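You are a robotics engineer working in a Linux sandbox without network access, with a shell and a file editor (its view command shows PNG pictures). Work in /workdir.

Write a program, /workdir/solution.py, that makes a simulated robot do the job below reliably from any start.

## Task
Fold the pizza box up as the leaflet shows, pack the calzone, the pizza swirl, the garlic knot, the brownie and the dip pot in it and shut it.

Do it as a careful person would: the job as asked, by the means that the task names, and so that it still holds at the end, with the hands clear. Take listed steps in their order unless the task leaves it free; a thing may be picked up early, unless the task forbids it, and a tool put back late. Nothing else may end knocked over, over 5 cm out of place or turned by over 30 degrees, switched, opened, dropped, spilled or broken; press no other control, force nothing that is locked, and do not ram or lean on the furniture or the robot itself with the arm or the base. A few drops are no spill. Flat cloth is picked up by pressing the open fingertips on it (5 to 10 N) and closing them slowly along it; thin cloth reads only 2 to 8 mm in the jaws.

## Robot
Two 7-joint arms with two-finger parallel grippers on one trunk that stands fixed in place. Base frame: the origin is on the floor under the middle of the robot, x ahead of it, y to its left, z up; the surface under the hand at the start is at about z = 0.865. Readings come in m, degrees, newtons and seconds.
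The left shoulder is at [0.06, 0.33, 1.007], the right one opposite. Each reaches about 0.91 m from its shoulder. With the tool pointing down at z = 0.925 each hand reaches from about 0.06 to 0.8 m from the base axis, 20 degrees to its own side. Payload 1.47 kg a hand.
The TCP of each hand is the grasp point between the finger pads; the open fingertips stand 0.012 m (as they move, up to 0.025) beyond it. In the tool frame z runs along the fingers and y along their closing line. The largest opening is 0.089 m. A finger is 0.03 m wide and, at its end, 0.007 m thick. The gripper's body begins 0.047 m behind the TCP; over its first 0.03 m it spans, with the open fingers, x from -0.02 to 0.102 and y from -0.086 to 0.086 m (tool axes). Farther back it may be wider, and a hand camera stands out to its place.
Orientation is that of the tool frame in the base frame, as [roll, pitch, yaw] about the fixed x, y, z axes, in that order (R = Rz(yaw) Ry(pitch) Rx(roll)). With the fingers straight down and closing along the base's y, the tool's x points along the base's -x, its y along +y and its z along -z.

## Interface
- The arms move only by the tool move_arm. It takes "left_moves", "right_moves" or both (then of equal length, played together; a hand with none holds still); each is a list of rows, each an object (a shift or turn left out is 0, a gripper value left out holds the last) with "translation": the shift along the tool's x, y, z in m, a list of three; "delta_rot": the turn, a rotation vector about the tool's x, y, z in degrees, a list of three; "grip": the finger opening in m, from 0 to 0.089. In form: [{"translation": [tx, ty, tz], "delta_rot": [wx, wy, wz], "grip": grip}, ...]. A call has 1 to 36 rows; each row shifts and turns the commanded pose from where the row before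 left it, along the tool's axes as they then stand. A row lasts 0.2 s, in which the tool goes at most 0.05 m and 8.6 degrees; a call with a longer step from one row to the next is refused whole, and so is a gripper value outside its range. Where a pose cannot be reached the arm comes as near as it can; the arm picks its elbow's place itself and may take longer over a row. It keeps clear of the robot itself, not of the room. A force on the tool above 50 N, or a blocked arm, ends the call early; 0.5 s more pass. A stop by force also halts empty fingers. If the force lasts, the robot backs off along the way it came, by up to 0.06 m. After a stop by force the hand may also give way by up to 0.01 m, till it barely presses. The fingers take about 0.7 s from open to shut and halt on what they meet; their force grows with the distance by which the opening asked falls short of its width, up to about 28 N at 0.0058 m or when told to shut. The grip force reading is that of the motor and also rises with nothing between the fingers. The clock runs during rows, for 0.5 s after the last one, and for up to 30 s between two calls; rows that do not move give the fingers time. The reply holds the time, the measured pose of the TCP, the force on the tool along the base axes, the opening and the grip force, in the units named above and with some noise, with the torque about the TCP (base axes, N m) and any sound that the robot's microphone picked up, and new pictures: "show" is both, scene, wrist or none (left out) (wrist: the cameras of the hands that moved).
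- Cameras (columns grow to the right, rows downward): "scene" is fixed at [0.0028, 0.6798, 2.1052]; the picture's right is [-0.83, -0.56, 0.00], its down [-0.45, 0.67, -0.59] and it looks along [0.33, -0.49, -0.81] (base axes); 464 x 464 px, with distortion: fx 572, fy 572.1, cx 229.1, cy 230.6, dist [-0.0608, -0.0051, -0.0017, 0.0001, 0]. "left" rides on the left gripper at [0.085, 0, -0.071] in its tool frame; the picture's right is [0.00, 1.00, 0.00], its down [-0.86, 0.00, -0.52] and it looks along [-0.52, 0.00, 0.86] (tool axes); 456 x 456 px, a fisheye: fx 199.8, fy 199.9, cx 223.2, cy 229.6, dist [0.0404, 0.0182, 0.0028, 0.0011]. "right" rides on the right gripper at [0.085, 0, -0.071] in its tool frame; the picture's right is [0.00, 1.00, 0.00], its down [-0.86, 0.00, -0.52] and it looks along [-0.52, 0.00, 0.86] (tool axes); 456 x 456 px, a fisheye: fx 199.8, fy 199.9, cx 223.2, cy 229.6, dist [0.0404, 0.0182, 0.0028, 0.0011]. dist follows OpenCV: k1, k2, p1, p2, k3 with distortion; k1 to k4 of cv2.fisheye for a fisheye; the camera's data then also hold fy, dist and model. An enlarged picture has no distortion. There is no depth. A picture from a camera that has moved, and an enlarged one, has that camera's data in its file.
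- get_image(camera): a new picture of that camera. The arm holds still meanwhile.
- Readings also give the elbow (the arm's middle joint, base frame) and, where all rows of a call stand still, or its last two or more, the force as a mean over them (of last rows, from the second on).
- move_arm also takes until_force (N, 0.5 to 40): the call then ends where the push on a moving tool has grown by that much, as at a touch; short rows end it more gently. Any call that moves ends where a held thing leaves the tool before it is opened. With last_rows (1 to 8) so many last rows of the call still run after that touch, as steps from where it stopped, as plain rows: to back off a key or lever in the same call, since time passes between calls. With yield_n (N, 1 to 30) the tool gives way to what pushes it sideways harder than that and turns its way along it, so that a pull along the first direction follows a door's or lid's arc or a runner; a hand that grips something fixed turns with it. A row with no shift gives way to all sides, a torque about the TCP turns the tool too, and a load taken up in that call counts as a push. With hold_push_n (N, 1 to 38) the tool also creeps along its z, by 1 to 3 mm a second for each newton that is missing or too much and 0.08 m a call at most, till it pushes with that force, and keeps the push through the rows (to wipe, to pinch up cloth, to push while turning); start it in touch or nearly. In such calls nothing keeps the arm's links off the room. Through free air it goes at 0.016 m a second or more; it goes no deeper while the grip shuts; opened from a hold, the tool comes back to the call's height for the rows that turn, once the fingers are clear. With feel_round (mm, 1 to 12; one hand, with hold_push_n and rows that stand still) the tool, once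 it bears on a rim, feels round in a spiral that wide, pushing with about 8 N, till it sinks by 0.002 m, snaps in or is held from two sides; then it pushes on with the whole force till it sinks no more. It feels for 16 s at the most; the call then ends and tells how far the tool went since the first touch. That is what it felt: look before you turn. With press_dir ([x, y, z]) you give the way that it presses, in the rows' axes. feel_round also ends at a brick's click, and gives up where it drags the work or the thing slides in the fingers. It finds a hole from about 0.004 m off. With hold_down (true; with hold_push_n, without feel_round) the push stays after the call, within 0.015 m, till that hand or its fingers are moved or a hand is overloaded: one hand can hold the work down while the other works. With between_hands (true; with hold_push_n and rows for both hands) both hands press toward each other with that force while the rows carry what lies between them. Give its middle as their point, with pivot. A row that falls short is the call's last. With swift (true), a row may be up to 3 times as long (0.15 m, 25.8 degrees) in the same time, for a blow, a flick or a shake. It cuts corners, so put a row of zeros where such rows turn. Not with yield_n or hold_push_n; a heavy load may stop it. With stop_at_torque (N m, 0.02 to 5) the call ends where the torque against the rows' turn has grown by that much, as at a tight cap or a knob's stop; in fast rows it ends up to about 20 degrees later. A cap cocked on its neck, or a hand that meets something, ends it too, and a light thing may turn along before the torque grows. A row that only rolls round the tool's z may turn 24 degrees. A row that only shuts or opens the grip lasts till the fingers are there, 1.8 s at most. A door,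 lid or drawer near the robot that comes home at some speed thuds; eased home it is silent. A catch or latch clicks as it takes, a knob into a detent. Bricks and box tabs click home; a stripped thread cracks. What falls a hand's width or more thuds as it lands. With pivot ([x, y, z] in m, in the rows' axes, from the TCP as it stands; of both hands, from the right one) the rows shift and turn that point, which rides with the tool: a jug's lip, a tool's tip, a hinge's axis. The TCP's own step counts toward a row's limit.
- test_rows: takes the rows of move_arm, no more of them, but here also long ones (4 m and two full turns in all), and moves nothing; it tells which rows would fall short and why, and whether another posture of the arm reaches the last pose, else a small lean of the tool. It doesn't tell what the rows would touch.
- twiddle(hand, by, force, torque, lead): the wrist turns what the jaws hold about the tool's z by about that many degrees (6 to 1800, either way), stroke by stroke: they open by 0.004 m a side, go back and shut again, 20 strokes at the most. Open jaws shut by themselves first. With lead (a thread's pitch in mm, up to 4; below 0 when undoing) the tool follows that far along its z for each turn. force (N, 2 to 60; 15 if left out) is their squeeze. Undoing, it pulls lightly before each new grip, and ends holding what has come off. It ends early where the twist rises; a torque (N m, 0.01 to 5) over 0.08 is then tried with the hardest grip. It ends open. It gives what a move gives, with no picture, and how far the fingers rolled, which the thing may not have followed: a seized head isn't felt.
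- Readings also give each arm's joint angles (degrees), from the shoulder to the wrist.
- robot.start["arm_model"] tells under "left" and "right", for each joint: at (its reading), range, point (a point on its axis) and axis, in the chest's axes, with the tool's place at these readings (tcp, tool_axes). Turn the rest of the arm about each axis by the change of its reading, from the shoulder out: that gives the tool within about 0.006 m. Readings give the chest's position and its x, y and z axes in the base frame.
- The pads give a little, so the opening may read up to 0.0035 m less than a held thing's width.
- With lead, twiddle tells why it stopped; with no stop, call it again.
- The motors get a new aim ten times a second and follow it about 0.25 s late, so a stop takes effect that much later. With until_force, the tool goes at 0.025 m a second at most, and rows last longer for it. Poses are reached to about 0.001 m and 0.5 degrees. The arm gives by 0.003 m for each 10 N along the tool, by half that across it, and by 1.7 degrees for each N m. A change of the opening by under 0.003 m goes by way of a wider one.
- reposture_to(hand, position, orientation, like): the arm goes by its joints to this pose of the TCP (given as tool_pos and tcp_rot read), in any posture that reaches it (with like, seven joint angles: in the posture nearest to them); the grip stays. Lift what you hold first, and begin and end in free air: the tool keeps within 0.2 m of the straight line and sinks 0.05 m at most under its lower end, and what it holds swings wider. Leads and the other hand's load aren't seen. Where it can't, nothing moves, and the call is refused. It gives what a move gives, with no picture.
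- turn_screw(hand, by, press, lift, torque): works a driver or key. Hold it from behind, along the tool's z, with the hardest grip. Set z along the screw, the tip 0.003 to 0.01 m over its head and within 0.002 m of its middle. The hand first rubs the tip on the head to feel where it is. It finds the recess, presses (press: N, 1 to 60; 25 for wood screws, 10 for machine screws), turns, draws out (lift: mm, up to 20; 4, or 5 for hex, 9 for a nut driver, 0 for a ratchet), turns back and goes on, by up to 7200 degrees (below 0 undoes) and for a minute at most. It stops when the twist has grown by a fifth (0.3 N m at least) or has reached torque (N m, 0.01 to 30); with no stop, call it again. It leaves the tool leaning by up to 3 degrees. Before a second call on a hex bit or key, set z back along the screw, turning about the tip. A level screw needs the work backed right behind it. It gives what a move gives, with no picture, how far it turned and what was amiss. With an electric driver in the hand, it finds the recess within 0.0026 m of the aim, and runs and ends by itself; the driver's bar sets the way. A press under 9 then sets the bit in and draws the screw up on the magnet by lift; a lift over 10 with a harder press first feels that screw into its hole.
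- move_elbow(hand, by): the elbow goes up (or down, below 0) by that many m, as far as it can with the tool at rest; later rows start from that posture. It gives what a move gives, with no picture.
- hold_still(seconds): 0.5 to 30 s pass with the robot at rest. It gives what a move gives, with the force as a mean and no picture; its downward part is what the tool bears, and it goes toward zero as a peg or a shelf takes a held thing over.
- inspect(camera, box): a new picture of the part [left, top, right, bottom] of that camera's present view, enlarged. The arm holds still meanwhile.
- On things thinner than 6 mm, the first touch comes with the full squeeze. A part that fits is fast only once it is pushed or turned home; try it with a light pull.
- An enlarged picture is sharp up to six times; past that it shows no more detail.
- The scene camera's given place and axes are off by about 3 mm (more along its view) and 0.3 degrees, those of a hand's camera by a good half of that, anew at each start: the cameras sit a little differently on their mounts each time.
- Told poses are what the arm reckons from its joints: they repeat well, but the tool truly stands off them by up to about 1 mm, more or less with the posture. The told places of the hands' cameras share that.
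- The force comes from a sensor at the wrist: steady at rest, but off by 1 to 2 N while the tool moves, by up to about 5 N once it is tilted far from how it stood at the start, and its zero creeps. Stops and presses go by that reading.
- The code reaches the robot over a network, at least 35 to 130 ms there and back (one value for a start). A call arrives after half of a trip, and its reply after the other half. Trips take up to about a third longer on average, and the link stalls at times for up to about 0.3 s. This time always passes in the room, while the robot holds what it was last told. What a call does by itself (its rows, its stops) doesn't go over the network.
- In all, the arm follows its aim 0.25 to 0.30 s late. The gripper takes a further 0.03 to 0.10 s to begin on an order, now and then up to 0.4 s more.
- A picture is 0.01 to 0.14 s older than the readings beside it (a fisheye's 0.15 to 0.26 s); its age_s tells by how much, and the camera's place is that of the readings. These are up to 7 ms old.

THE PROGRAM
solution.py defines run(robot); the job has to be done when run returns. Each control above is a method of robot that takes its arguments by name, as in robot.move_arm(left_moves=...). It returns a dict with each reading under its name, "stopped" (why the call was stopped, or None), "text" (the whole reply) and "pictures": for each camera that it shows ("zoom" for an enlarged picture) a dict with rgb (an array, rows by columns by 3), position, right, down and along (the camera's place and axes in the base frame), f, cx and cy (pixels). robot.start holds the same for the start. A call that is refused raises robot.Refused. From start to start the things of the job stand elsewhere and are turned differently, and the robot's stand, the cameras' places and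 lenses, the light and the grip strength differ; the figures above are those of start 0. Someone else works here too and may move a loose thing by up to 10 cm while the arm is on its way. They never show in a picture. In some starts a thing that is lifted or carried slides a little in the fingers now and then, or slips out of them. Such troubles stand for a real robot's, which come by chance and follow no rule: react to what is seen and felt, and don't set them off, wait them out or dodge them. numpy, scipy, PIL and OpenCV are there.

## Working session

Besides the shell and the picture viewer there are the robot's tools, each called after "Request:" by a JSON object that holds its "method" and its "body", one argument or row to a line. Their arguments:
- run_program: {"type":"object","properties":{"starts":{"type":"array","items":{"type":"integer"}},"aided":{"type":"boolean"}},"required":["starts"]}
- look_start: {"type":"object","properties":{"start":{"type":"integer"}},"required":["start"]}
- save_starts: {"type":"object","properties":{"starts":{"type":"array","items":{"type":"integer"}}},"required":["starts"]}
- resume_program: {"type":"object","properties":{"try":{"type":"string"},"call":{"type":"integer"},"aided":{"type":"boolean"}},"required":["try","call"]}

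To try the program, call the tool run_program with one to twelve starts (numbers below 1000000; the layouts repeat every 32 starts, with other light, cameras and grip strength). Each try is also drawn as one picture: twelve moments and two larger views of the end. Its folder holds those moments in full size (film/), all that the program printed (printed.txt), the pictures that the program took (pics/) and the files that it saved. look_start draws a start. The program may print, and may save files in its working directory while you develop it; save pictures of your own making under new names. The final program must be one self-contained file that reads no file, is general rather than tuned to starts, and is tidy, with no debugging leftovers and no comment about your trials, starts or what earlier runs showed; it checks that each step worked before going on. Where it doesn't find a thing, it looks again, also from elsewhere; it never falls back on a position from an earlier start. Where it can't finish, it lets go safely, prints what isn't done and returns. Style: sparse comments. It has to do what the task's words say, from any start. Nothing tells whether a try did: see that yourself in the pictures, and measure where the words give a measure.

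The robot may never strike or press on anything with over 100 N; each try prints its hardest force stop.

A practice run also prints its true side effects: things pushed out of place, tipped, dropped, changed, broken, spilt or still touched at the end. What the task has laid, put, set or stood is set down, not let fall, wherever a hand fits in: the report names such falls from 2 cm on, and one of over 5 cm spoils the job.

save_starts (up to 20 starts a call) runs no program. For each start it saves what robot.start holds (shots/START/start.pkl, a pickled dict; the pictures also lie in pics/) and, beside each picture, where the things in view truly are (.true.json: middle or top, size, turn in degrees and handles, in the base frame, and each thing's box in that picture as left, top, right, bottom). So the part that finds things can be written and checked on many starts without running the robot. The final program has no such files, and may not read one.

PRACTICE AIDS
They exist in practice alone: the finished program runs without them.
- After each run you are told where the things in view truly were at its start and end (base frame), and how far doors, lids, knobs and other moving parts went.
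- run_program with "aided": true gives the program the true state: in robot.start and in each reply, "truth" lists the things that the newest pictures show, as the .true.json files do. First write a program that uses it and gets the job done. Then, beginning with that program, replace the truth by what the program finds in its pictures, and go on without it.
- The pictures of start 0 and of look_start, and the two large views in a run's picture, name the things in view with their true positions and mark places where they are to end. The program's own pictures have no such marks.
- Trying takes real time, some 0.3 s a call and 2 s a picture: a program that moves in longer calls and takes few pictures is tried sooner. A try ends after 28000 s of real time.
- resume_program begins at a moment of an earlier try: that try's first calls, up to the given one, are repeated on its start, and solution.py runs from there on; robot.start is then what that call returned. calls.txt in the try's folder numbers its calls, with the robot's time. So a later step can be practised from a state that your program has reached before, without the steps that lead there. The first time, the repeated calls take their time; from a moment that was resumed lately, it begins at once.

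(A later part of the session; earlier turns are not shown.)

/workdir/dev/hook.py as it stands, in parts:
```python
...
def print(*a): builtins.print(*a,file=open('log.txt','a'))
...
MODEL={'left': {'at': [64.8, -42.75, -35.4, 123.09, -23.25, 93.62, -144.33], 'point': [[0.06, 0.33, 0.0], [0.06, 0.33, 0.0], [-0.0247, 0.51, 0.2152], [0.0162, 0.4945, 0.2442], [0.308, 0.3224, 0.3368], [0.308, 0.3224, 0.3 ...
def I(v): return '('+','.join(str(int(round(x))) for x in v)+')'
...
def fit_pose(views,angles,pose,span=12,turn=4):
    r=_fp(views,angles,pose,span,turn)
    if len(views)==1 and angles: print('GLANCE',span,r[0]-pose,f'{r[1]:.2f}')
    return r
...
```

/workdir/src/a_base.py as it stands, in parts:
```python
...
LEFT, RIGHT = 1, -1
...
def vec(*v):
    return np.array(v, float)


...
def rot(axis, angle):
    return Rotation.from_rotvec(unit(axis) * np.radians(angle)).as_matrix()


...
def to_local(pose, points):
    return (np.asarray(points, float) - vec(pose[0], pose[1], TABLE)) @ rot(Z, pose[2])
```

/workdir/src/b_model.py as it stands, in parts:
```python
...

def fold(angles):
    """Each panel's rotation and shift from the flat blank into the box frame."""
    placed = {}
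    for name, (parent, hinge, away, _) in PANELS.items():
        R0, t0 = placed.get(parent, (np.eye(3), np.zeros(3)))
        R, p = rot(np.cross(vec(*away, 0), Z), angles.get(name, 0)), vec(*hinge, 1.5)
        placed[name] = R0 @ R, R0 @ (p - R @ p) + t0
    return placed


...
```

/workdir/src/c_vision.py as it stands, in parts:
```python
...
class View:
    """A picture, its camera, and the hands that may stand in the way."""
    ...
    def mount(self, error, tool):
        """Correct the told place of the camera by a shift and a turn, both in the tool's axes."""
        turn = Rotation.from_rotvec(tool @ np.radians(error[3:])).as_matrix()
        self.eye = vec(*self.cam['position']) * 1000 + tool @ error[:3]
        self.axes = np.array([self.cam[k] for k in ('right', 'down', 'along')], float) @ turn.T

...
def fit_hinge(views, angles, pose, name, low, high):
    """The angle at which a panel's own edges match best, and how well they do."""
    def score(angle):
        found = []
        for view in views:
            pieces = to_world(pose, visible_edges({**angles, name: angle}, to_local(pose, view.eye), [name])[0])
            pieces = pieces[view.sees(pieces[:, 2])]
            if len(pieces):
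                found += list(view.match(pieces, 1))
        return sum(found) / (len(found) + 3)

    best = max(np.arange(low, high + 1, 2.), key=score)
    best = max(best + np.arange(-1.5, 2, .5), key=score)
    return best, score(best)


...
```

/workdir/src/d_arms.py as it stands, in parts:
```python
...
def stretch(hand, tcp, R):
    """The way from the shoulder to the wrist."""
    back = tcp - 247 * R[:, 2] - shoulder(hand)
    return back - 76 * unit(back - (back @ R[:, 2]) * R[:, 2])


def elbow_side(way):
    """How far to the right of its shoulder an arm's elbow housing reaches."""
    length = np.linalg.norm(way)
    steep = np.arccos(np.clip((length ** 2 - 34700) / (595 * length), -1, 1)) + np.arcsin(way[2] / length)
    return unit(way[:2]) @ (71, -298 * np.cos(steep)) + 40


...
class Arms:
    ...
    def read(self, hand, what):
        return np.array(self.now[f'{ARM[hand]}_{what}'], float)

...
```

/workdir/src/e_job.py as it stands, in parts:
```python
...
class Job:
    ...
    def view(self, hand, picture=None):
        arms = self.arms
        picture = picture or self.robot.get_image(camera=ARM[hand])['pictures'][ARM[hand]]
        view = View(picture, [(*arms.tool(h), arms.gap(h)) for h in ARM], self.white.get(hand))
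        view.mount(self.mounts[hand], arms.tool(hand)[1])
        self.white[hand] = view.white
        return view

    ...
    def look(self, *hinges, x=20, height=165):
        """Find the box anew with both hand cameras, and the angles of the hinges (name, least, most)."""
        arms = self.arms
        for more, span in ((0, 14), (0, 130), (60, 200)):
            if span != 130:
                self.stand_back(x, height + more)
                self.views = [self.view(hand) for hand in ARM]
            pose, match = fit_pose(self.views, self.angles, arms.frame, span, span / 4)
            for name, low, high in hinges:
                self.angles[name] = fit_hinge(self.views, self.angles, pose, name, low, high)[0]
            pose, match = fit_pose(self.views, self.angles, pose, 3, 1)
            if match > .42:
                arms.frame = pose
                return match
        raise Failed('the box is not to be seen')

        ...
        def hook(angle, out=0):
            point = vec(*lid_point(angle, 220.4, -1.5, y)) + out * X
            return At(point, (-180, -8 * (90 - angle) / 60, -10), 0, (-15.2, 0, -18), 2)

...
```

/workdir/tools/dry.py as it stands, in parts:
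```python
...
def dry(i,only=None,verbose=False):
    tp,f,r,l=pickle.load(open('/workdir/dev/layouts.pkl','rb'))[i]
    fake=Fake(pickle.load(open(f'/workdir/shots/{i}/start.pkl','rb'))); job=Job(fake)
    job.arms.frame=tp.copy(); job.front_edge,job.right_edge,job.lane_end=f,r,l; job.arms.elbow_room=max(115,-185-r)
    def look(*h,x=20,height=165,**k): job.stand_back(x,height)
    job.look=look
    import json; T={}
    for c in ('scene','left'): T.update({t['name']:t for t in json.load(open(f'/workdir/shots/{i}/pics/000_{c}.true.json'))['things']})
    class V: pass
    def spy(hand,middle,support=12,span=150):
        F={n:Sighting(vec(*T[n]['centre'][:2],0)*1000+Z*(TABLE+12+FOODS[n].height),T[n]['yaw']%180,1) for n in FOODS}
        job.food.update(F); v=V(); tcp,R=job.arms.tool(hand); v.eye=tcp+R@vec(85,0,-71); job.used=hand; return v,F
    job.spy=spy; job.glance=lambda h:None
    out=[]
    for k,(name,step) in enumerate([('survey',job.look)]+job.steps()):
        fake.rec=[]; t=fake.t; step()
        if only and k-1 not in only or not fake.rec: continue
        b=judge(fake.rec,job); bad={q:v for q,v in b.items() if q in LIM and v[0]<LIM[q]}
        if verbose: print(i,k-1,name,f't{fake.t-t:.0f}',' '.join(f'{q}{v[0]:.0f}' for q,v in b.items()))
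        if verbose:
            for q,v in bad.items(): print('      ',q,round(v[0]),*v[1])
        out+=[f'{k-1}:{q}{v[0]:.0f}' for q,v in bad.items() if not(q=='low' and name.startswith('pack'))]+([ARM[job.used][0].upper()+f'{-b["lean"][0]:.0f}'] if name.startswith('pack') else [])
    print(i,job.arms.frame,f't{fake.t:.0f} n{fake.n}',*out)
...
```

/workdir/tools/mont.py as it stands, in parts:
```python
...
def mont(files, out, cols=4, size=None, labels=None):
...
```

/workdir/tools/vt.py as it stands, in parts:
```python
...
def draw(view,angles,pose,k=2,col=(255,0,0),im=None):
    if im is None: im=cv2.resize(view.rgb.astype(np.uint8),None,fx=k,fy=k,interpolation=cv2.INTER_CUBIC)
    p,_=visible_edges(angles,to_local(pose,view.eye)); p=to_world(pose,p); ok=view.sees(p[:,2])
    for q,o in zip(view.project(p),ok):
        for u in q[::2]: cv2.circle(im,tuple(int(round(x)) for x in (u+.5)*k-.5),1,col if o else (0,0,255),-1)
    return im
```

```bash
cd /workdir && f(){ grep -v ^STATE runs/042_start$1/log.txt | awk "/^== $2 /{p=1} p" | cut -c1-190 | sed -E 's/ (Ls|Rs|LB|RB|LF|RF|fw|wt|iw)[0-9]+( |$)/ /g;s/ (Ls|Rs|LB|RB|LF|RF|fw|wt|iw)[0-9]+( |$)/ /g' | head -$3; }; for s in 0 30; do echo "--- $s"; f $s 8 13; done; echo --- 12; f 12 9 13; echo --- 31; f 31 8 90
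```

```text
--- 0
== 8 crease the right wing
#87 t236 L(199,37,9)a(270,0,22)F(0,0,0)g0 R(214,-145,20)a(-270,-6,0)F(0,0,0)g0 RB89 box(2,0,0)
#88 t238 L(199,37,8)a(270,-2,23)F(4,-1,18)g0 RB89 box(2,0,0)
#89 t239 R(215,-145,6)a(-270,-6,0)F(0,0,0)g0 RB89 box(2,0,0)
#90 t241 R(214,-145,-1)a(-270,-6,0)F(0,0,0)g0 RB89 box(2,0,0) !! touch 
#91 t247 R(216,-113,26)a(-270,-6,0)F(0,0,0)g0 RB89 box(2,1,0)
#92 t252 R(215,-69,18)a(-270,-6,0)F(0,1,0)g0 RB89 box(2,1,0) d144(54)
#93 t261 L(198,38,8)a(270,-2,23)F(3,0,27)g0 R(215,-69,18)a(-270,-6,0)F(0,0,0)g0 RB89 box(2,1,0) d144(54)
#94 t266 R(215,-122,70)a(-270,-6,0)F(0,1,0)g0 RB89 box(2,1,0)
#95 t266 L(192,40,8)a(270,0,22)F(2,0,4)g0 RB89 box(-3,2,1)
#96 t269 L(110,115,162)a(270,1,4)F(0,0,0)g0 R(111,-116,165)a(-270,0,-4)F(0,0,0)g0 LB87 box(-3,2,1)
LOOK 98 [ 428.2 -175.9    0.4] m0.61 err [-1.8 -0.9 -0.6] Rw-0/0
   CHECK FAILED
--- 30
== 8 crease the right wing
#87 t240 L(200,37,13)a(271,-4,24)F(1,0,0)g0 R(215,-145,19)a(-269,-6,0)F(0,0,0)g0 RB88 box(-1,1,-1)
#88 t242 L(199,37,10)a(271,-5,25)F(7,-1,18)g0 RB88 box(-1,1,-1)
#89 t243 R(214,-144,6)a(-269,-6,0)F(0,0,0)g0 RB88 box(-1,1,-1)
#90 t245 R(214,-144,1)a(-269,-6,0)F(0,0,0)g0 RB88 box(-1,1,-1) !! touch 
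#91 t251 R(216,-113,28)a(-269,-6,0)F(1,0,0)g0 RB88 box(-1,2,-1)
#92 t256 R(216,-68,18)a(-269,-6,0)F(0,0,0)g0 RB88 box(-2,2,-1) d146(54)
#93 t265 L(199,37,10)a(271,-6,25)F(6,-1,27)g0 R(216,-68,18)a(-269,-6,0)F(0,0,0)g0 RB88 box(-2,2,-1) d146(54)
#94 t270 R(215,-122,69)a(-269,-6,0)F(0,0,0)g0 RB88 box(-2,2,-1)
#95 t272 L(193,39,10)a(271,-4,24)F(2,0,3)g0 RB88 box(-6,4,-1)
#96 t275 L(110,116,162)a(270,-1,5)F(0,0,0)g0 R(110,-115,166)a(-269,0,-4)F(1,0,0)g0 LB87 box(-6,4,-1)
LOOK 98 [ 463.8 -174.6    0.4] m0.71 err [-0.2 -1.6  0.4] Rw0/0
   CHECK FAILED
--- 12
== 9 crease the left wing
#99 t281 L(214,144,18)a(271,-8,2)F(0,0,0)g0 R(201,-37,12)a(-269,0,-22)F(-2,1,0)g0 Rw88 box(1,-2,0)
#100 t282 R(199,-37,8)a(-269,-1,-22)F(0,-1,21)g0 Rw88 box(1,-2,0)
#101 t284 L(213,145,5)a(271,-7,1)F(0,0,0)g0 Rw88 box(1,-2,0)
#102 t285 L(213,144,5)a(271,-7,1)F(0,0,0)g0 Rw88 box(1,-2,0) !! touch 
#103 t291 L(216,113,31)a(271,-11,4)F(0,0,0)g0 Rw88 box(1,-1,0)
#104 t296 L(216,68,14)a(271,-16,8)F(0,0,0)g0 Rw88 box(1,-1,0) d146(55)
#105 t305 L(216,68,14)a(271,-16,8)F(0,0,0)g0 R(199,-37,8)a(-269,-1,-22)F(1,-1,29)g0 Rw88 box(1,-1,0) d146(55)
#106 t310 L(215,122,66)a(271,-12,5)F(0,0,-1)g0 Rw88 box(1,-1,0)
#107 t311 R(191,-34,11)a(-269,1,-22)F(-2,1,1)g0 Rw88 box(-4,0,0)
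#108 t313 L(111,114,168)a(271,-2,6)F(0,0,0)g0 R(110,-115,164)a(-269,0,-4)F(0,0,0)g0 RB88 Rw88 box(-4,0,0)
LOOK 110 [ 422.1 -242.9    0.8] m0.58 err [-1.9  1.1 -0.2] Lw2/0
   CHECK FAILED
--- 31
== 8 crease the right wing
#87 t245 L(201,35,11)a(269,0,22)F(0,0,1)g0 R(216,-144,20)a(-270,-6,0)F(0,0,0)g0 RB88 box(3,0,0)
#88 t246 L(200,36,9)a(269,-1,23)F(4,1,19)g0 RB88 box(3,0,0)
#89 t247 R(215,-144,7)a(-270,-6,0)F(0,0,0)g0 RB88 box(3,0,0)
#90 t249 R(215,-144,0)a(-270,-6,0)F(0,0,0)g0 RB88 box(3,0,0) !! touch 
#91 t256 R(215,-113,27)a(-271,-6,0)F(0,0,0)g0 RB88 box(3,1,0)
#92 t261 R(215,-69,17)a(-271,-6,0)F(0,0,0)g0 RB88 box(3,1,0) d142(54)
#93 t269 L(199,37,8)a(269,-2,23)F(3,1,27)g0 R(215,-69,17)a(-271,-6,0)F(0,0,0)g0 RB88 box(3,1,0) d142(54)
#94 t274 R(215,-122,71)a(-271,-6,0)F(0,0,0)g0 RB88 box(3,1,0)
#95 t275 L(193,38,9)a(270,0,22)F(2,0,3)g0 RB88 box(-3,1,0)
#96 t278 L(110,115,163)a(270,0,4)F(0,0,0)g0 R(111,-115,165)a(-271,0,-4)F(0,0,0)g0 LB89 box(-3,1,0)
LOOK 98 [ 428.9 -120.4   -0.1] m0.67 err [-2.1  0.6 -0.1] Rw0/0
   CHECK FAILED
== 8 crease the right wing
#99 t281 L(199,35,11)a(270,0,22)F(0,0,0)g0 R(215,-145,20)a(-270,-6,0)F(0,0,0)g0 RB88 box(2,-1,0)
#100 t283 L(199,35,9)a(270,-1,23)F(3,0,19)g0 RB88 box(2,-1,0)
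#101 t284 R(214,-144,7)a(-270,-6,0)F(0,0,0)g0 RB88 box(2,-1,0)
#102 t286 R(215,-144,0)a(-270,-6,0)F(0,0,0)g0 RB88 box(2,-1,0) !! touch 
#103 t292 R(216,-125,28)a(-271,-6,1)F(-3,-12,4)g0 RB88 Rw42 box(2,-1,0)
#104 t297 R(216,-68,19)a(-270,-6,0)F(0,-1,3)g0 RB88 Rw148 box(3,-2,1) d141(54)
#105 t306 L(199,36,9)a(270,-2,23)F(1,3,28)g0 R(216,-68,19)a(-270,-6,0)F(0,-1,3)g0 RB88 Rw148 box(3,-2,1) d141(54)
#106 t311 R(215,-122,69)a(-270,-6,0)F(0,0,0)g0 RB88 Rw88 box(3,-2,1)
#107 t312 L(192,37,9)a(270,0,22)F(1,0,3)g0 RB88 Rw88 box(-2,-2,1)
#108 t314 L(110,115,163)a(270,0,4)F(0,0,0)g0 R(110,-116,165)a(-270,0,-4)F(0,0,0)g0 LB89 Rw88 box(-2,-2,1)
LOOK 110 [ 424.1 -121.3    0.7] m0.64 err [-2.9  0.7 -0.3] Rw89/88
== 9 crease the left wing
#111 t317 L(215,144,20)a(271,-6,0)F(0,0,0)g0 R(200,-36,11)a(-269,0,-22)F(0,0,0)g0 RB88 Rw88 box(3,-1,0)
#112 t319 R(199,-37,8)a(-269,-1,-22)F(1,-2,23)g0 RB88 Rw88 box(3,-1,0)
#113 t320 L(214,143,7)a(270,-6,0)F(0,0,0)g0 RB88 Rw88 box(3,-1,0)
#114 t322 L(214,144,1)a(271,-6,0)F(0,0,0)g0 RB88 Rw88 box(3,-1,0) !! touch 
#115 t328 L(218,122,31)a(271,-6,-1)F(-2,12,6)g0 RB88 Lw49 Rw88 box(4,2,-1)
#116 t334 L(216,68,20)a(271,-6,0)F(0,1,5)g0 RB88 Lw149 Rw88 box(4,2,-1) d139(55)
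#117 t342 L(216,67,20)a(271,-6,0)F(1,0,4)g0 R(199,-38,7)a(-269,-2,-22)F(2,-3,28)g0 RB88 Lw150 Rw88 box(4,2,-1) d138(55)
#118 t348 L(215,121,69)a(271,-6,0)F(0,-1,0)g0 RB88 Lw89 Rw88 box(4,2,-1)
#119 t349 R(191,-35,9)a(-269,0,-22)F(0,0,0)g0 RB88 Lw89 Rw88 box(-2,3,-1)
#120 t352 L(111,115,165)a(271,0,4)F(0,-1,0)g0 R(110,-115,165)a(-269,0,-4)F(0,0,0)g0 LB89 Lw89 Rw88 box(-2,3,-1)
LOOK 122 [ 419.8 -117.4   -0.5] m0.63 err [-2.2  0.6 -0.5] Lw89/89
== 10 slide the box onto the table
#123 t357 L(-29,231,200)a(270,0,10)F(0,0,0)g0 R(0,-86,71)a(-181,3,0)F(0,0,0)g36 LB89 iw94 box(2,-1,0)
#124 t360 R(0,-86,27)a(-181,3,0)F(0,0,0)g3 LB89 iw94 box(3,1,-1)t1
#125 t366 R(1,-86,27)a(-180,3,0)F(0,0,0)g3 LB89 iw94 box(3,0,0)
#126 t368 R(0,-86,81)a(-180,3,0)F(0,0,0)g36 LB89 iw94 box(3,0,0)
#127 t372 L(20,115,165)a(270,0,4)F(0,0,0)g0 R(21,-115,166)a(-270,0,-4)F(0,0,0)g0 RF90 wt86 box(3,0,0)
LOOK 129 [ 480.9 -123.5   -0.4] m0.59 err [-2.1 -0.5 -0.4] 
== 11 raise the lid and turn its flap in
#130 t377 L(10,36,12)a(269,0,22)F(0,0,0)g0 R(207,-82,62)a(-180,6,0)F(0,1,0)g30 fw89 Rw88 box(2,0,0)
#131 t378 L(9,37,8)a(269,-1,23)F(2,-3,16)g0 fw89 Rw88 box(2,0,0)
#132 t381 R(207,-82,23)a(-180,6,0)F(-2,2,0)g3 fw89 Rw89 box(2,0,0)
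#133 t386 R(75,-83,118)a(-180,-81,1)F(1,0,-7)g3 LB90 bw87 Rw89 box(1,-1,-1)t1 d140(53)
#134 t387 L(5,42,16)a(270,0,22)F(1,0,0)g0 RB89 bw78 lid8 Rw88 box(-2,2,-2)t2 d146(53)
#135 t391 L(101,129,253)a(272,1,85)F(0,0,0)g50 RB89 bw78 lid8 Lw88 Rw88 box(-3,3,-2)t1
#136 t394 L(100,50,252)a(272,1,85)F(0,-2,0)g3 RB89 bw78 lid8 Lw88 Rw90 box(-6,0,0)t1
#137 t399 L(73,52,227)a(185,-1,86)F(4,-2,2)g4 RB89 bw78 lid9 Lw88 Rw88 fl88 box(-6,3,-2)t1
#138 t405 L(72,52,227)a(185,-1,86)F(4,-2,2)g4 R(73,-81,118)a(-180,-82,0)F(-4,2,-2)g3 RB89 bw78 lid9 Lw88 Rw88 fl88 box(-6,3,-2)t1
#139 t409 L(77,128,242)a(220,1,85)F(0,0,0)g30 RB89 bw78 lid9 Lw88 Rw90 fl50 box(-6,0,-1)t1
#140 t413 R(131,-83,131)a(-181,-36,0)F(0,0,0)g30 RB88 bw27 Lw88 Rw88 fl50 box(6,2,-1)
#141 t417 L(20,114,201)a(270,0,4)F(1,0,0)g0 R(22,-115,201)a(-271,0,-4)F(0,0,0)g0 RF90 Lw88 Rw88 box(6,2,-1)
#144 t424 L(20,114,261)a(270,0,4)F(0,0,0)g0 R(21,-115,261)a(-271,0,-4)F(0,0,0)g0 RF90 Lw88 Rw88 box(6,2,-1)
EXC Traceback (most recent call last):
  File "solution.py", line 1159, in devrun
    try: return devrun0(*a,**k)
                ~~~~~~~^^^^^^^^
  File "solution.py", line 1174, in devrun0
    if step(): break
       ~~~~^^
  File "solution.py", line 859, in raise_lid
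    self.look(('back', 0, 70), ('lid', -20, 30), ('flap', 0, 100), height=200)
    ~~~~~~~~~^^^^^^^^^^^^^^^^^^^^^^^^^^^^^^^^^^^^^^^^^^^^^^^^^^^^^^^^^^^^^^^^^
  File "solution.py", line 1134, in look
    try: m=_look(self,*a,**k)
           ~~~~~^^^^^^^^^^^^^
  File "solution.py", line 680, in look
    raise Failed('the box is not to be seen')
<run_path>.Failed: the box is not to be seen
```

```bash
cd /workdir && ls runs/042_start31/*.pkl | tail -4; cat tools/vt.py; cat tools/mont.py
```

```text
runs/042_start31/look110.pkl
runs/042_start31/look122.pkl
runs/042_start31/look129.pkl
runs/042_start31/look146.pkl
import sys,pickle,time,json,glob
sys.path.insert(0,'/workdir/tools')
from mont import mont
import numpy as np
np.set_printoptions(precision=2,suppress=True,linewidth=200)
for f in sorted(glob.glob('/workdir/src/[a-c]_*.py')): exec(compile(open(f).read(),f,'exec'))
def hands_of(r):
    return [(vec(*r[a+'_tool_pos'])*1000,Rotation.from_euler('xyz',r[a+'_tcp_rot'],degrees=True).as_matrix(),r[a+'_finger_gap']*1000) for a in ('left','right')]
def truth(i):
    T={}
    for c in ['scene','left','right']:
        for t in json.load(open(f'/workdir/shots/{i}/pics/000_{c}.true.json'))['things']: T[t['name']]=t
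    return T
def tpose(b): return vec(b['centre'][0]*1000,b['centre'][1]*1000,(b['yaw']+180)%180-90)
def draw(view,angles,pose,k=2,col=(255,0,0),im=None):
    if im is None: im=cv2.resize(view.rgb.astype(np.uint8),None,fx=k,fy=k,interpolation=cv2.INTER_CUBIC)
    p,_=visible_edges(angles,to_local(pose,view.eye)); p=to_world(pose,p); ok=view.sees(p[:,2])
    for q,o in zip(view.project(p),ok):
        for u in q[::2]: cv2.circle(im,tuple(int(round(x)) for x in (u+.5)*k-.5),1,col if o else (0,0,255),-1)
    return im
import sys
from PIL import Image, ImageDraw
def mont(files, out, cols=4, size=None, labels=None):
    ims=[Image.open(f).convert('RGB') if isinstance(f,str) else Image.fromarray(f) for f in files]
    if size: ims=[i.resize((size,int(size*i.height/i.width)),Image.LANCZOS) for i in ims]
    w=max(i.width for i in ims);h=max(i.height for i in ims)
    rows=(len(ims)+cols-1)//cols
    M=Image.new('RGB',(w*cols,h*rows))
    for k,i in enumerate(ims):
        M.paste(i,((k%cols)*w,(k//cols)*h))
        lab=labels[k] if labels else (files[k].split('/')[-1] if isinstance(files[k],str) else str(k))
        ImageDraw.Draw(M).text(((k%cols)*w+3,(k//cols)*h+3),lab,fill=(255,255,0))
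    M.save(out)
if __name__=='__main__':
    out=sys.argv[1];cols=int(sys.argv[2]);size=int(sys.argv[3]);mont(sys.argv[4:],out,cols,size or None)
```

```bash
cd /workdir && cat > tools/lk.py <<'E'
import sys; exec(open('/workdir/tools/vt.py').read())
def load(f):
    d=pickle.load(open(f,'rb')); V=[]
    for h,p,hs in zip((1,-1),d['pics'],d['hands']):
        v=View(p,hs,d['white'][h]); v.mount(d['mounts'][h],hs[0 if h==1 else 1][1]); V.append(v)
    return d,V
if __name__=='__main__':
    d,V=load(sys.argv[1]); print(d['before'],d['frame'],d['tpose'],d['tangles'],sep='\n')
    A={**d['before'][1],**d['tangles']}
    for a in (A,d['before'][1]): print(fit_pose(V,a,d['tpose'],6,2),fit_pose(V,a,d['before'][0],14,3.5))
    mont([draw(v,A,d['tpose']) for v in V],'/workdir/view/lk.png',2,760)
E
python3 tools/lk.py runs/042_start31/look146.pkl
```

```text
(array([ 480.88, -123.48,   -0.44]), {'right side': np.float64(90.5), 'right front ear': np.float64(88.5), 'right back ear': np.float64(87.0), 'left side': np.float64(92.0), 'left front ear': np.float64(86.5), 'left back ear': np.float64(87.5), 'front': np.float64(91.5), 'rim': np.float64(88.0), 'inner': np.float64(59.0), 'right wing': np.float64(89.0), 'left wing': np.float64(89.0), 'back': 30, 'lid': 0, 'flap': 50})
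[ 480.88 -123.48   -0.44]
[ 487. -121.   -1.]
{'left side': 91.3, 'right side': 90.7, 'left front ear': 89.6, 'right front ear': 89.6, 'left back ear': 88.9, 'right back ear': 88.4, 'front': 89.4, 'rim': 85.6, 'inner': 93.5, 'back': 26.8, 'lid': -0.8, 'left wing': 88.3, 'right wing': 87.8, 'flap': 50.2}
(array([ 485.5 , -122.12,   -1.88]), np.float64(0.5786623432688469)) (array([ 485.69, -121.73,   -1.9 ]), np.float64(0.5787293371492929))
(array([ 484.38, -121.  ,   -2.62]), np.float64(0.41848964075888356)) (array([ 484.38, -121.3 ,   -2.62]), np.float64(0.4192260769631365))
```

View /workdir/view/lk.png

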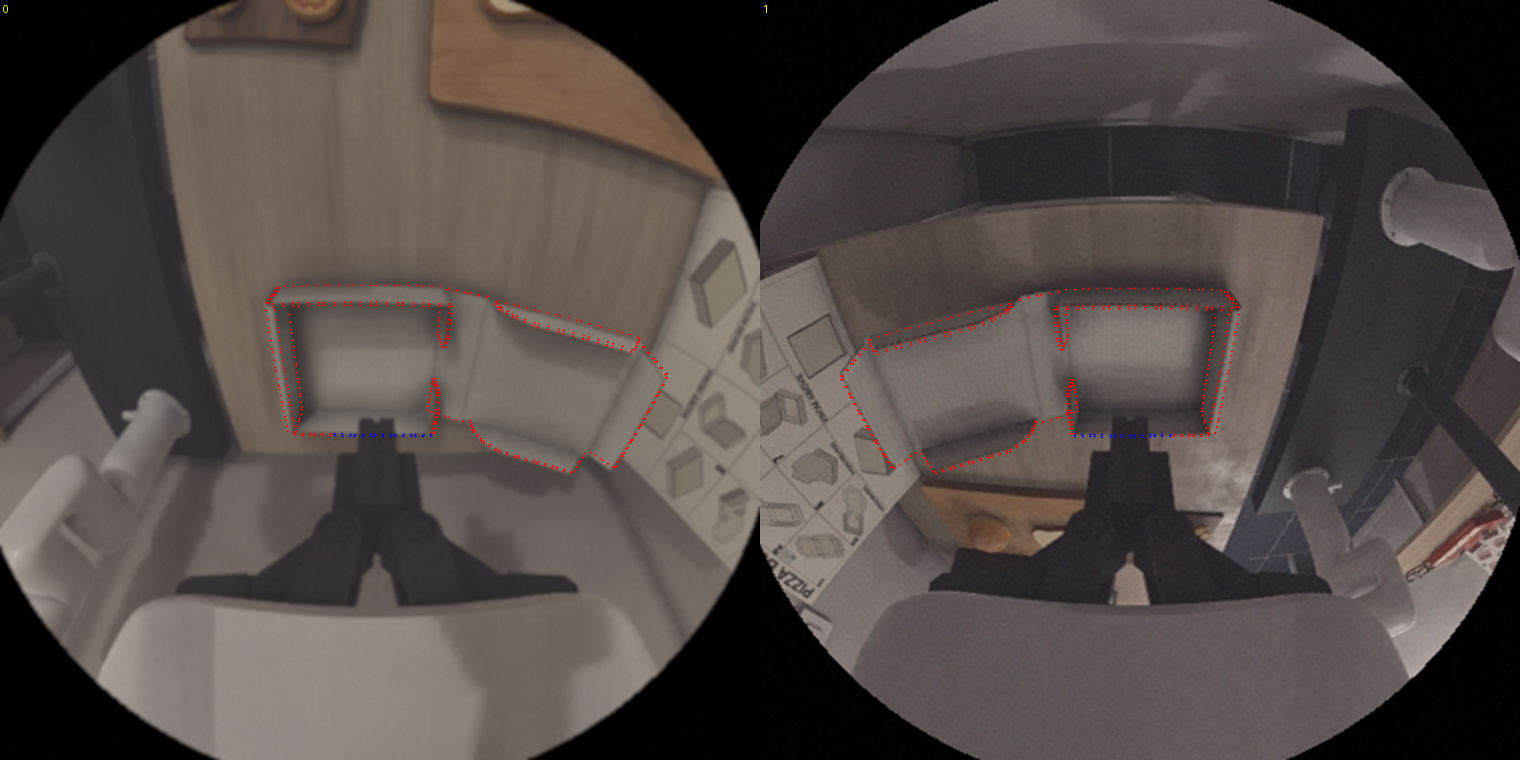

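```bash
cd /workdir && python3 - <<'E'
s=open('src/c_vision.py').read()
s=s.replace('''    """The angle at which a panel's own edges match best, and how well they do."""
''','''    """The angle at which the edges of a panel, and of those that it carries, match best."""
''')
s=s.replace("to_local(pose, view.eye), [name])[0])","to_local(pose, view.eye), names)[0])")
s=s.replace("""    def score(angle):
        found = []""","""    names = [name, *CARRIES.get(name, ())]

    def score(angle):
        found = []""")
s=s.replace("""    best = max(best + np.arange(-1.5, 2, .5), key=score)
    return best, score(best)""","""    return max(best + np.arange(-1.5, 2, .5), key=score)""")
open('src/c_vision.py','w').write(s)
s=open('src/b_model.py').read()
s=s.replace("""

def fold(angles):""","""CARRIES = {'front': ('rim', 'inner'), 'back': ('lid', 'left wing', 'right wing', 'flap'),
           'lid': ('left wing', 'right wing', 'flap')}


def fold(angles):""",1)
open('src/b_model.py','w').write(s)
s=open('src/e_job.py').read()
s=s.replace("name, low, high)[0]","name, low, high)")
open('src/e_job.py','w').write(s)
E
cat > /tmp/t.py <<'E'
exec(open('/workdir/tools/lk.py').read().split("if __name__")[0])
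for f in sorted(glob.glob('/workdir/runs/042*/look*.pkl')):
    d,V=load(f)
    if not d['hinges'] or d['hinges'][0][0] not in('front','back'): continue
    A={**d['before'][1],'front':89,'rim':84,'inner':95}; T=d['tangles']
    pose,m0=fit_pose(V,A,d['before'][0],14,3.5)
    H=[('front',0,100)] if d['hinges'][0][0]=='front' else d['hinges']
    for n,lo,hi in H: A[n]=fit_hinge(V,A,pose,n,lo,hi)
    p2,m=fit_pose(V,A,pose,3,1)
    flat=fit_pose(V,{**A,'front':0,'rim':0,'inner':0},pose,3,1)[1]
    print(f[14:],pose-d['tpose'],p2-d['tpose'],f'{m0:.2f} {m:.2f} flat{flat:.2f}',[(A[n],T[n]) for n,*_ in H],T['rim'],T['inner'])
E
python3 /tmp/t.py | sed 's/np.float64//g'; grep -n "def wing\|def lift\|def crease" -A14 dev/steps.py | head -60
```

```text
042_start0/look086.pkl [-1.19 -0.2   0.15] [-1.56 -0.2   0.15] 0.64 0.65 flat0.52 [((90.5), 89.5)] 82.3 96.8
042_start12/look086.pkl [-1.25  1.01  0.58] [-1.62  1.01  0.58] 0.66 0.67 flat0.52 [((90.5), 89.5)] 81.1 97.9
042_start18/look086.pkl [ 0.38 -0.5  -0.15] [ 0.38 -0.5  -0.15] 0.58 0.61 flat0.62 [((101.0), 0.0)] 11.7 -1.5
042_start18/look099.pkl [ 0.94 -0.38 -0.15] [ 0.56 -0.38 -0.15] 0.67 0.68 flat0.59 [((90.0), 89.5)] 82.3 96.8
042_start20/look086.pkl [-1.   -0.62  0.27] [-0.62 -1.    0.27] 0.56 0.58 flat0.66 [((99.0), 0.1)] -0.0 -0.0
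042_start20/look099.pkl [-0.06 -0.44 -0.17] [-0.06 -0.44 -0.17] 0.57 0.60 flat0.66 [((100.5), 0.5)] 1.2 1.3
042_start23/look086.pkl [ 0.25  0.6  -0.29] [ 0.25  0.6  -0.29] 0.62 0.62 flat0.48 [((89.0), 89.5)] 81.8 97.2
042_start30/look086.pkl [ 1.78 -0.81  0.73] [ 1.78 -0.44  0.6 ] 0.71 0.72 flat0.57 [((89.5), 89.4)] 88.6 90.6
042_start31/look086.pkl [-2.44  0.27 -0.44] [-2.81  0.27 -0.44] 0.61 0.63 flat0.49 [((91.0), 89.4)] 85.6 93.5
042_start31/look146.pkl [-1.31 -0.3  -1.33] [-2.06 -0.3  -1.08] 0.43 0.59 flat0.51 [((25.0), 26.8), ((0.0), -0.8), ((52.0), 50.2)] 85.6 93.5
042_start5/look086.pkl [-0.81  0.59 -0.15] [-0.81  0.59 -0.02] 0.59 0.61 flat0.69 [((95.5), 0.0)] 0.0 0.0
042_start5/look099.pkl [-1.69  0.28  0.42] [-1.69  0.28  0.42] 0.59 0.61 flat0.63 [((96.0), 0.0)] 10.2 -1.5
65:def wing_grip(b,a,w,g,n=1,lean=None): return b.at(lidpt(a,130,w,-82.2),att(-180,10-a,0),g,n=n)
66:def lift_lid(b,a0=0):
67-    h=R_; W=lambda *k: wing_grip(b,*k)
68-    b.go(h,*b.over(h,W(a0,60,30),120),W(a0,20,30,3),W(a0,20,0,4),log='grip')
69-    for aa in((5,10,20,30),(40,50,60),(70,80,88)):
70-        if aa[-1]>a0: b.go(h,*[W(a,20,0,2) for a in aa if a>a0],log=aa[-1])
71-def twist_flap(b,a=88,top=88):
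72-    h=L
73-    def F(f,y,g,n=1):
74-        d=a+f; return b.at(lidpt(a,220.4,0,y)+30*A(cos(d),0,sin(d)),att(360-d,0,85),g,n=n)
75-    b.go(h,*b.over(h,F(0,130,50),200),log='side'); b.snap(L,P=(90,60,240),size=200)
76-    b.go(h,F(0,52,50,4),F(0,52,0,5),log='grip')
77-    for ff in((10,20,30,40),(50,60,70),(76,82,top)): b.go(h,*[F(f,52,0,2) for f in ff],log=ff[-1])
78-    b.r.hold_still(seconds=6)
79-    b.go(h,*[F(f,52,0,2) for f in(80,70,60,52)],F(52,52,30,3),F(52,130,30,3),log='free')
80-def lower_lid(b):
```

```bash
cd /workdir && for s in 5 31 12 30 20 0 18 23; do grep -v ^STATE runs/042_start$s/log.txt | awk '/^== (0|2) /{n=0;p=1} /^== (1|3) /{p=0} p{n++; if(n==6) print}' | cut -c1-100; grep -h "touch heard" runs/042_start$s/log.txt | cut -c1-50; done; grep -h "wall[0-9]" runs/042_start{5,31}/log.txt | grep -o "wall[0-9]*" | sort | uniq -c | head -5; grep -h " d[0-9]*(" runs/042_start*/log.txt | grep -o " d[0-9]*([0-9]*)" | sort | uniq -c | sort -k2 | head -5; grep -h "CHECK FAILED" -B1 runs/042_start*/log.txt | grep LOOK | grep -v "Rw\|Lw\|fw" | cut -c1-150
```

```text
#9 t28 R(-9,-128,41)a(-257,-6,-1)F(-6,-14,12)g0 Rs56 box(2,1,0)
#28 t84 L(-7,128,39)a(271,-6,0)F(-3,14,11)g0 Ls54 Rs90 RF-39 RB-39 box(3,-3,-1)
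#9 t28 R(-10,-130,39)a(-263,-6,-1)F(-6,-13,10)g0 Rs54 box(1,1,0)
#28 t86 L(-7,128,40)a(270,-6,-1)F(-4,15,12)g0 Ls54 Rs90 RF-38 RB-38 box(4,-1,-1)
#81 t236 L(-86,17,54)a(270,0,8)F(-1,0,1)g0 Rs92 LF
#9 t29 R(-12,-130,39)a(-256,-7,-1)F(-2,-10,6)g0 Rs52 box(-1,0,-1) wall92
#28 t86 L(-5,126,40)a(270,-6,0)F(-2,12,10)g0 Ls57 Rs90 RF-36 RB-36 box(3,-3,-2)
#81 t236 L(-85,18,53)a(271,0,8)F(0,-1,2)g0 Rs91 LF
#9 t29 R(-10,-129,37)a(-291,-5,3)F(-4,-14,8)g0 Rs48 box(0,4,0)
#28 t84 L(-6,129,39)a(271,-6,0)F(-3,13,9)g0 Ls53 Rs90 RF-37 RB-37 box(2,-1,-1)
#81 t232 L(-86,17,54)a(270,0,8)F(0,1,2)g0 Rs91 LF9
#9 t29 R(-10,-124,40)a(-279,-6,1)F(-6,-14,14)g0 Rs56 box(2,3,0)
#28 t84 L(-5,127,42)a(270,-6,0)F(-2,13,11)g0 Ls56 Rs90 RF-38 RB-38 box(3,-1,-2)
#9 t28 R(-9,-129,39)a(-266,-6,0)F(-6,-14,10)g0 Rs54 box(2,1,0)
#28 t84 L(-6,128,40)a(271,-6,0)F(-2,14,12)g0 Ls56 Rs90 RF-38 RB-38 box(3,-1,-1)
#81 t228 L(-85,17,54)a(270,0,8)F(0,0,1)g0 Rs92 LF9
#9 t28 R(-9,-128,40)a(-265,-6,0)F(-6,-14,11)g0 Rs55 box(0,0,0)
#28 t84 L(-7,127,40)a(270,-6,-1)F(-4,15,12)g0 Ls56 Rs90 RF-38 RB-38 box(1,-1,-1)
#94 t265 L(-85,18,54)a(270,0,8)F(0,0,1)g0 Rs92 LF9
#9 t30 R(-11,-130,39)a(-285,-6,2)F(-5,-14,9)g0 Rs52 box(1,2,0)
#28 t86 L(-5,128,40)a(271,-6,0)F(-1,12,9)g0 Ls54 Rs90 RF-40 RB-40 box(3,-2,-1)
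#81 t234 L(-84,17,54)a(270,0,8)F(0,0,1)g0 Rs91 LF9
      1 wall109
      2 wall84
      2 wall93
      1  d134(52)
      3  d135(55)
      2  d136(52)
      1  d136(54)
      4  d136(55)
```

```bash
cd /workdir && cat > tools/wall.py <<'E'
"real elbow vs model, from joints.pkl"
import sys,glob; sys.argv=sys.argv[:2]
exec(open('/workdir/tools/dry.py').read().split("if __name__")[0])
h=open('/workdir/dev/hook.py').read(); exec(h[h.index('MODEL='):h.index('def I(')])
L=pickle.load(open('/workdir/dev/layouts.pkl','rb'))
for d in sorted(glob.glob(f'/workdir/runs/{sys.argv[1]}*')):
    i=int(d.split('start')[1])%32; out=[]
    for r in pickle.load(open(d+'/joints.pkl','rb')):
        m=MODEL['right']; R,t=np.eye(3),np.zeros(3); P=[];ax=[]
        for at,q,p,a in zip(m['at'],r['right_joint angles'],m['point'],m['axis']):
            p=np.array(p); P.append(R@p+t); ax.append(R@a); Q=rot(a,q-at); t=R@(p-Q@p)+t; R=R@Q
        E=P[3]*1000; side=E[1]-71*abs(ax[3][1])-40
        tcp=vec(*r['right_tool_pos'])*1000; Rt=Rotation.from_euler('xyz',r['right_tcp_rot'],degrees=True).as_matrix()
        out.append((round(side-L[i][2]+170),round(-330-elbow_side(stretch(RIGHT,tcp,Rt))-L[i][2]+170),round(r['time_s']),round(ax[3][2],2)))
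    print(d[14:],sorted(out)[:6],'maxdiff',min(out,key=lambda o:o[0]-o[1]))
E
python3 tools/wall.py 042 | sed 's/np.float64//g'
```

```text
042_start0 [(56, 49, 139, (-0.0)), (56, 49, 141, (-0.0)), (68, 76, 236, (0.04)), (68, 76, 238, (0.04)), (68, 76, 239, (0.04)), (68, 77, 241, (0.04))] maxdiff (68, 99, 154, (0.08))
042_start12 [(137, 232, 68, (0.32)), (144, 242, 170, (0.3)), (144, 242, 171, (0.3)), (148, 247, 162, (0.39)), (149, 228, 66, (0.28)), (151, 229, 190, (0.26))] maxdiff (148, 247, 162, (0.39))
042_start18 [(112, 161, 154, (0.13)), (115, 126, 56, (0.04)), (116, 104, 140, (-0.02)), (116, 104, 141, (-0.02)), (118, 127, 59, (0.03)), (118, 129, 12, (0.03))] maxdiff (112, 161, 154, (0.13))
042_start20 [(197, 219, 55, (0.07)), (200, 220, 58, (0.06)), (209, 190, 139, (-0.06)), (209, 190, 140, (-0.06)), (216, 224, 162, (0.02)), (216, 224, 164, (0.02))] maxdiff (218, 269, 154, (0.16))
042_start23 [(244, 275, 349, (0.12)), (300, 273, 179, (-0.09)), (300, 276, 60, (-0.08)), (303, 266, 128, (-0.12)), (303, 266, 132, (-0.12)), (303, 266, 134, (-0.12))] maxdiff (244, 275, 349, (0.12))
042_start30 [(149, 261, 157, (0.38)), (157, 228, 166, (0.22)), (157, 228, 167, (0.22)), (161, 231, 67, (0.24)), (166, 225, 196, (0.19)), (170, 227, 192, (0.19))] maxdiff (149, 261, 157, (0.38))
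042_start31 [(9, 43, 160, (0.08)), (15, 8, 144, (-0.01)), (15, 8, 146, (-0.01)), (31, 25, 357, (-0.02)), (31, 28, 190, (-0.01)), (33, 32, 72, (-0.0))] maxdiff (9, 43, 160, (0.08))
042_start5 [(6, 8, 141, (0.05)), (6, 8, 142, (0.05)), (21, 47, 156, (0.05)), (33, 26, 18, (-0.03)), (33, 26, 19, (-0.03)), (33, 26, 20, (-0.02))] maxdiff (21, 47, 156, (0.05))
```

```bash
cd /workdir && grep -v ^STATE runs/042_start31/log.txt | awk '/^== 4 /{p=1} /^== 6 /{p=0} p' | cut -c1-150;  grep -v ^STATE runs/042_start5/log.txt | awk '/^== 4 /{p=1} /^== 5 /{p=0} p' | cut -c1-110
```

```text
== 4 turn the right ears in
#49 t144 L(1,35,13)a(269,0,22)F(0,0,0)g0 R(137,-150,15)a(-271,25,-20)F(0,0,0)g0 Ls82 Rs90 LF87 LB89 RB-38 box(3,1,0) wall84
#50 t146 L(0,37,9)a(269,0,23)F(1,-1,14)g0 Ls82 Rs90 LF87 LB89 RB-38 box(3,1,0) wall84
#51 t151 R(60,-55,11)a(-271,-6,-5)F(1,1,0)g0 Ls82 Rs83 LF87 LB89 RB154 box(-1,2,-1) d146(54)
#52 t155 L(-2,38,9)a(269,0,22)F(-3,1,17)g0 R(61,-55,12)a(-271,-6,-5)F(0,1,0)g0 Ls82 Rs82 LF87 LB89 RB153 box(-1,2,-1) d147(54)
#53 t157 R(112,-42,70)a(-271,-6,-5)F(0,0,0)g0 Ls82 Rs82 LF87 LB89 RB89 box(-1,2,-1)
#54 t160 R(-137,-151,16)a(-271,6,-20)F(0,0,0)g0 Ls82 Rs82 LF87 RF-38 LB89 RB89 box(-1,2,-1)
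#55 t165 R(-62,-55,11)a(-271,6,-5)F(0,1,0)g0 Ls82 Rs82 LF87 RF156 LB89 box(1,2,-1) d136(52)
#56 t168 L(0,38,8)a(269,0,22)F(-1,1,16)g0 R(-62,-55,11)a(-271,6,-5)F(0,1,0)g0 Ls82 Rs82 LF87 RF156 LB89 box(1,2,-1) d136(52)
#57 t170 R(-113,-41,70)a(-271,12,-5)F(0,0,0)g0 Ls82 Rs82 LF87 RF88 LB89 box(1,2,-1) d148(52)
#58 t171 L(-3,40,20)a(269,1,22)F(0,1,0)g0 Ls82 Rs82 LF87 RF88 LB89 box(0,2,-1) d144(52)
#59 t174 L(20,115,166)a(269,0,4)F(0,0,0)g0 R(21,-115,165)a(-271,0,-4)F(0,0,0)g0 Ls82 Rs82 LF87 RF88 LB89 RB88 box(0,2,-1)
LOOK 61 [ 480.5 -123.5   -2. ] m0.67 err [-2.5 -0.5 -0. ] Rs81/82 RB87/88 RF90/88
== 5 bring the front wall to the table's edge
#62 t179 L(-31,229,200)a(268,0,10)F(0,1,0)g0 R(0,-86,70)a(-182,3,0)F(0,0,0)g36 Ls82 Rs82 LF87 RF88 LB89 RB88 box(2,0,0)
#63 t182 R(1,-86,25)a(-182,3,0)F(0,0,0)g3 Ls82 Rs90 LF87 RF88 LB89 RB88 box(4,1,0)
#64 t188 R(1,-85,26)a(-180,3,0)F(0,0,0)g3 Ls82 Rs90 LF87 RF88 LB89 RB88 box(4,2,0)
#65 t190 R(1,-86,79)a(-180,2,0)F(0,0,0)g36 Ls82 Rs90 LF87 RF88 LB89 RB88 box(4,2,0)
#66 t194 L(19,114,165)a(270,0,4)F(0,0,0)g0 R(21,-114,165)a(-270,0,-4)F(0,0,0)g0 Ls82 Rs90 LF87 RF88 LB89 RB88 box(4,2,0)
LOOK 68 [ 435.9 -121.7   -0.6] m0.62 err [-3.1 -0.7 -0.6] 
== 4 turn the right ears in
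#49 t141 L(0,36,10)a(270,1,22)F(0,0,1)g0 R(136,-150,15)a(-270,25,-20)F(0,0,0)g0 Ls82 Rs90 LF87 LB89 RB-39 box(
#50 t142 L(-1,37,8)a(270,0,22)F(1,-2,13)g0 Ls82 Rs90 LF87 LB89 RB-39 box(2,0,0) wall93
#51 t147 R(61,-55,11)a(-270,-6,-5)F(0,0,0)g0 Ls82 Rs84 LF87 LB89 RB152 box(-2,1,-2) d147(54)
#52 t152 L(-3,37,8)a(269,0,22)F(-4,1,18)g0 R(61,-55,11)a(-270,-6,-5)F(0,0,0)g0 Ls82 Rs83 LF87 LB89 RB151 box(-
#53 t154 R(112,-41,70)a(-270,-6,-5)F(0,0,0)g0 Ls82 Rs83 LF87 LB89 RB87 box(-2,1,-2)
#54 t156 R(-137,-149,15)a(-270,6,-20)F(0,-1,0)g0 Ls82 Rs83 LF87 RF-39 LB89 RB87 box(-2,1,-2) wall109
#55 t161 R(-61,-54,12)a(-270,6,-5)F(-1,1,0)g0 Ls82 Rs84 LF87 RF154 LB89 box(7,4,1) d139(52)
#56 t163 L(3,40,8)a(270,-1,22)F(3,2,15)g0 R(-61,-54,12)a(-270,6,-5)F(-1,1,1)g0 Ls82 Rs84 LF87 RF153 LB89 box(7
#57 t165 R(-114,-40,69)a(-270,16,-5)F(0,1,0)g0 Ls82 Rs84 LF86 RF85 LB89 box(7,4,1)
#58 t166 L(-4,41,20)a(270,0,22)F(0,0,0)g0 Ls82 Rs84 LF86 RF85 LB89 box(6,4,1)
#59 t169 L(20,115,165)a(270,0,4)F(0,0,0)g0 R(20,-114,165)a(-270,0,-4)F(0,0,0)g0 Ls82 Rs84 LF86 RF85 LB89 RB87 
LOOK 61 [ 466.8 -120.3    0.9] m0.67 err [-1.2  0.7 -0.1] Rs82/84 RB86/87 RF86/85
```

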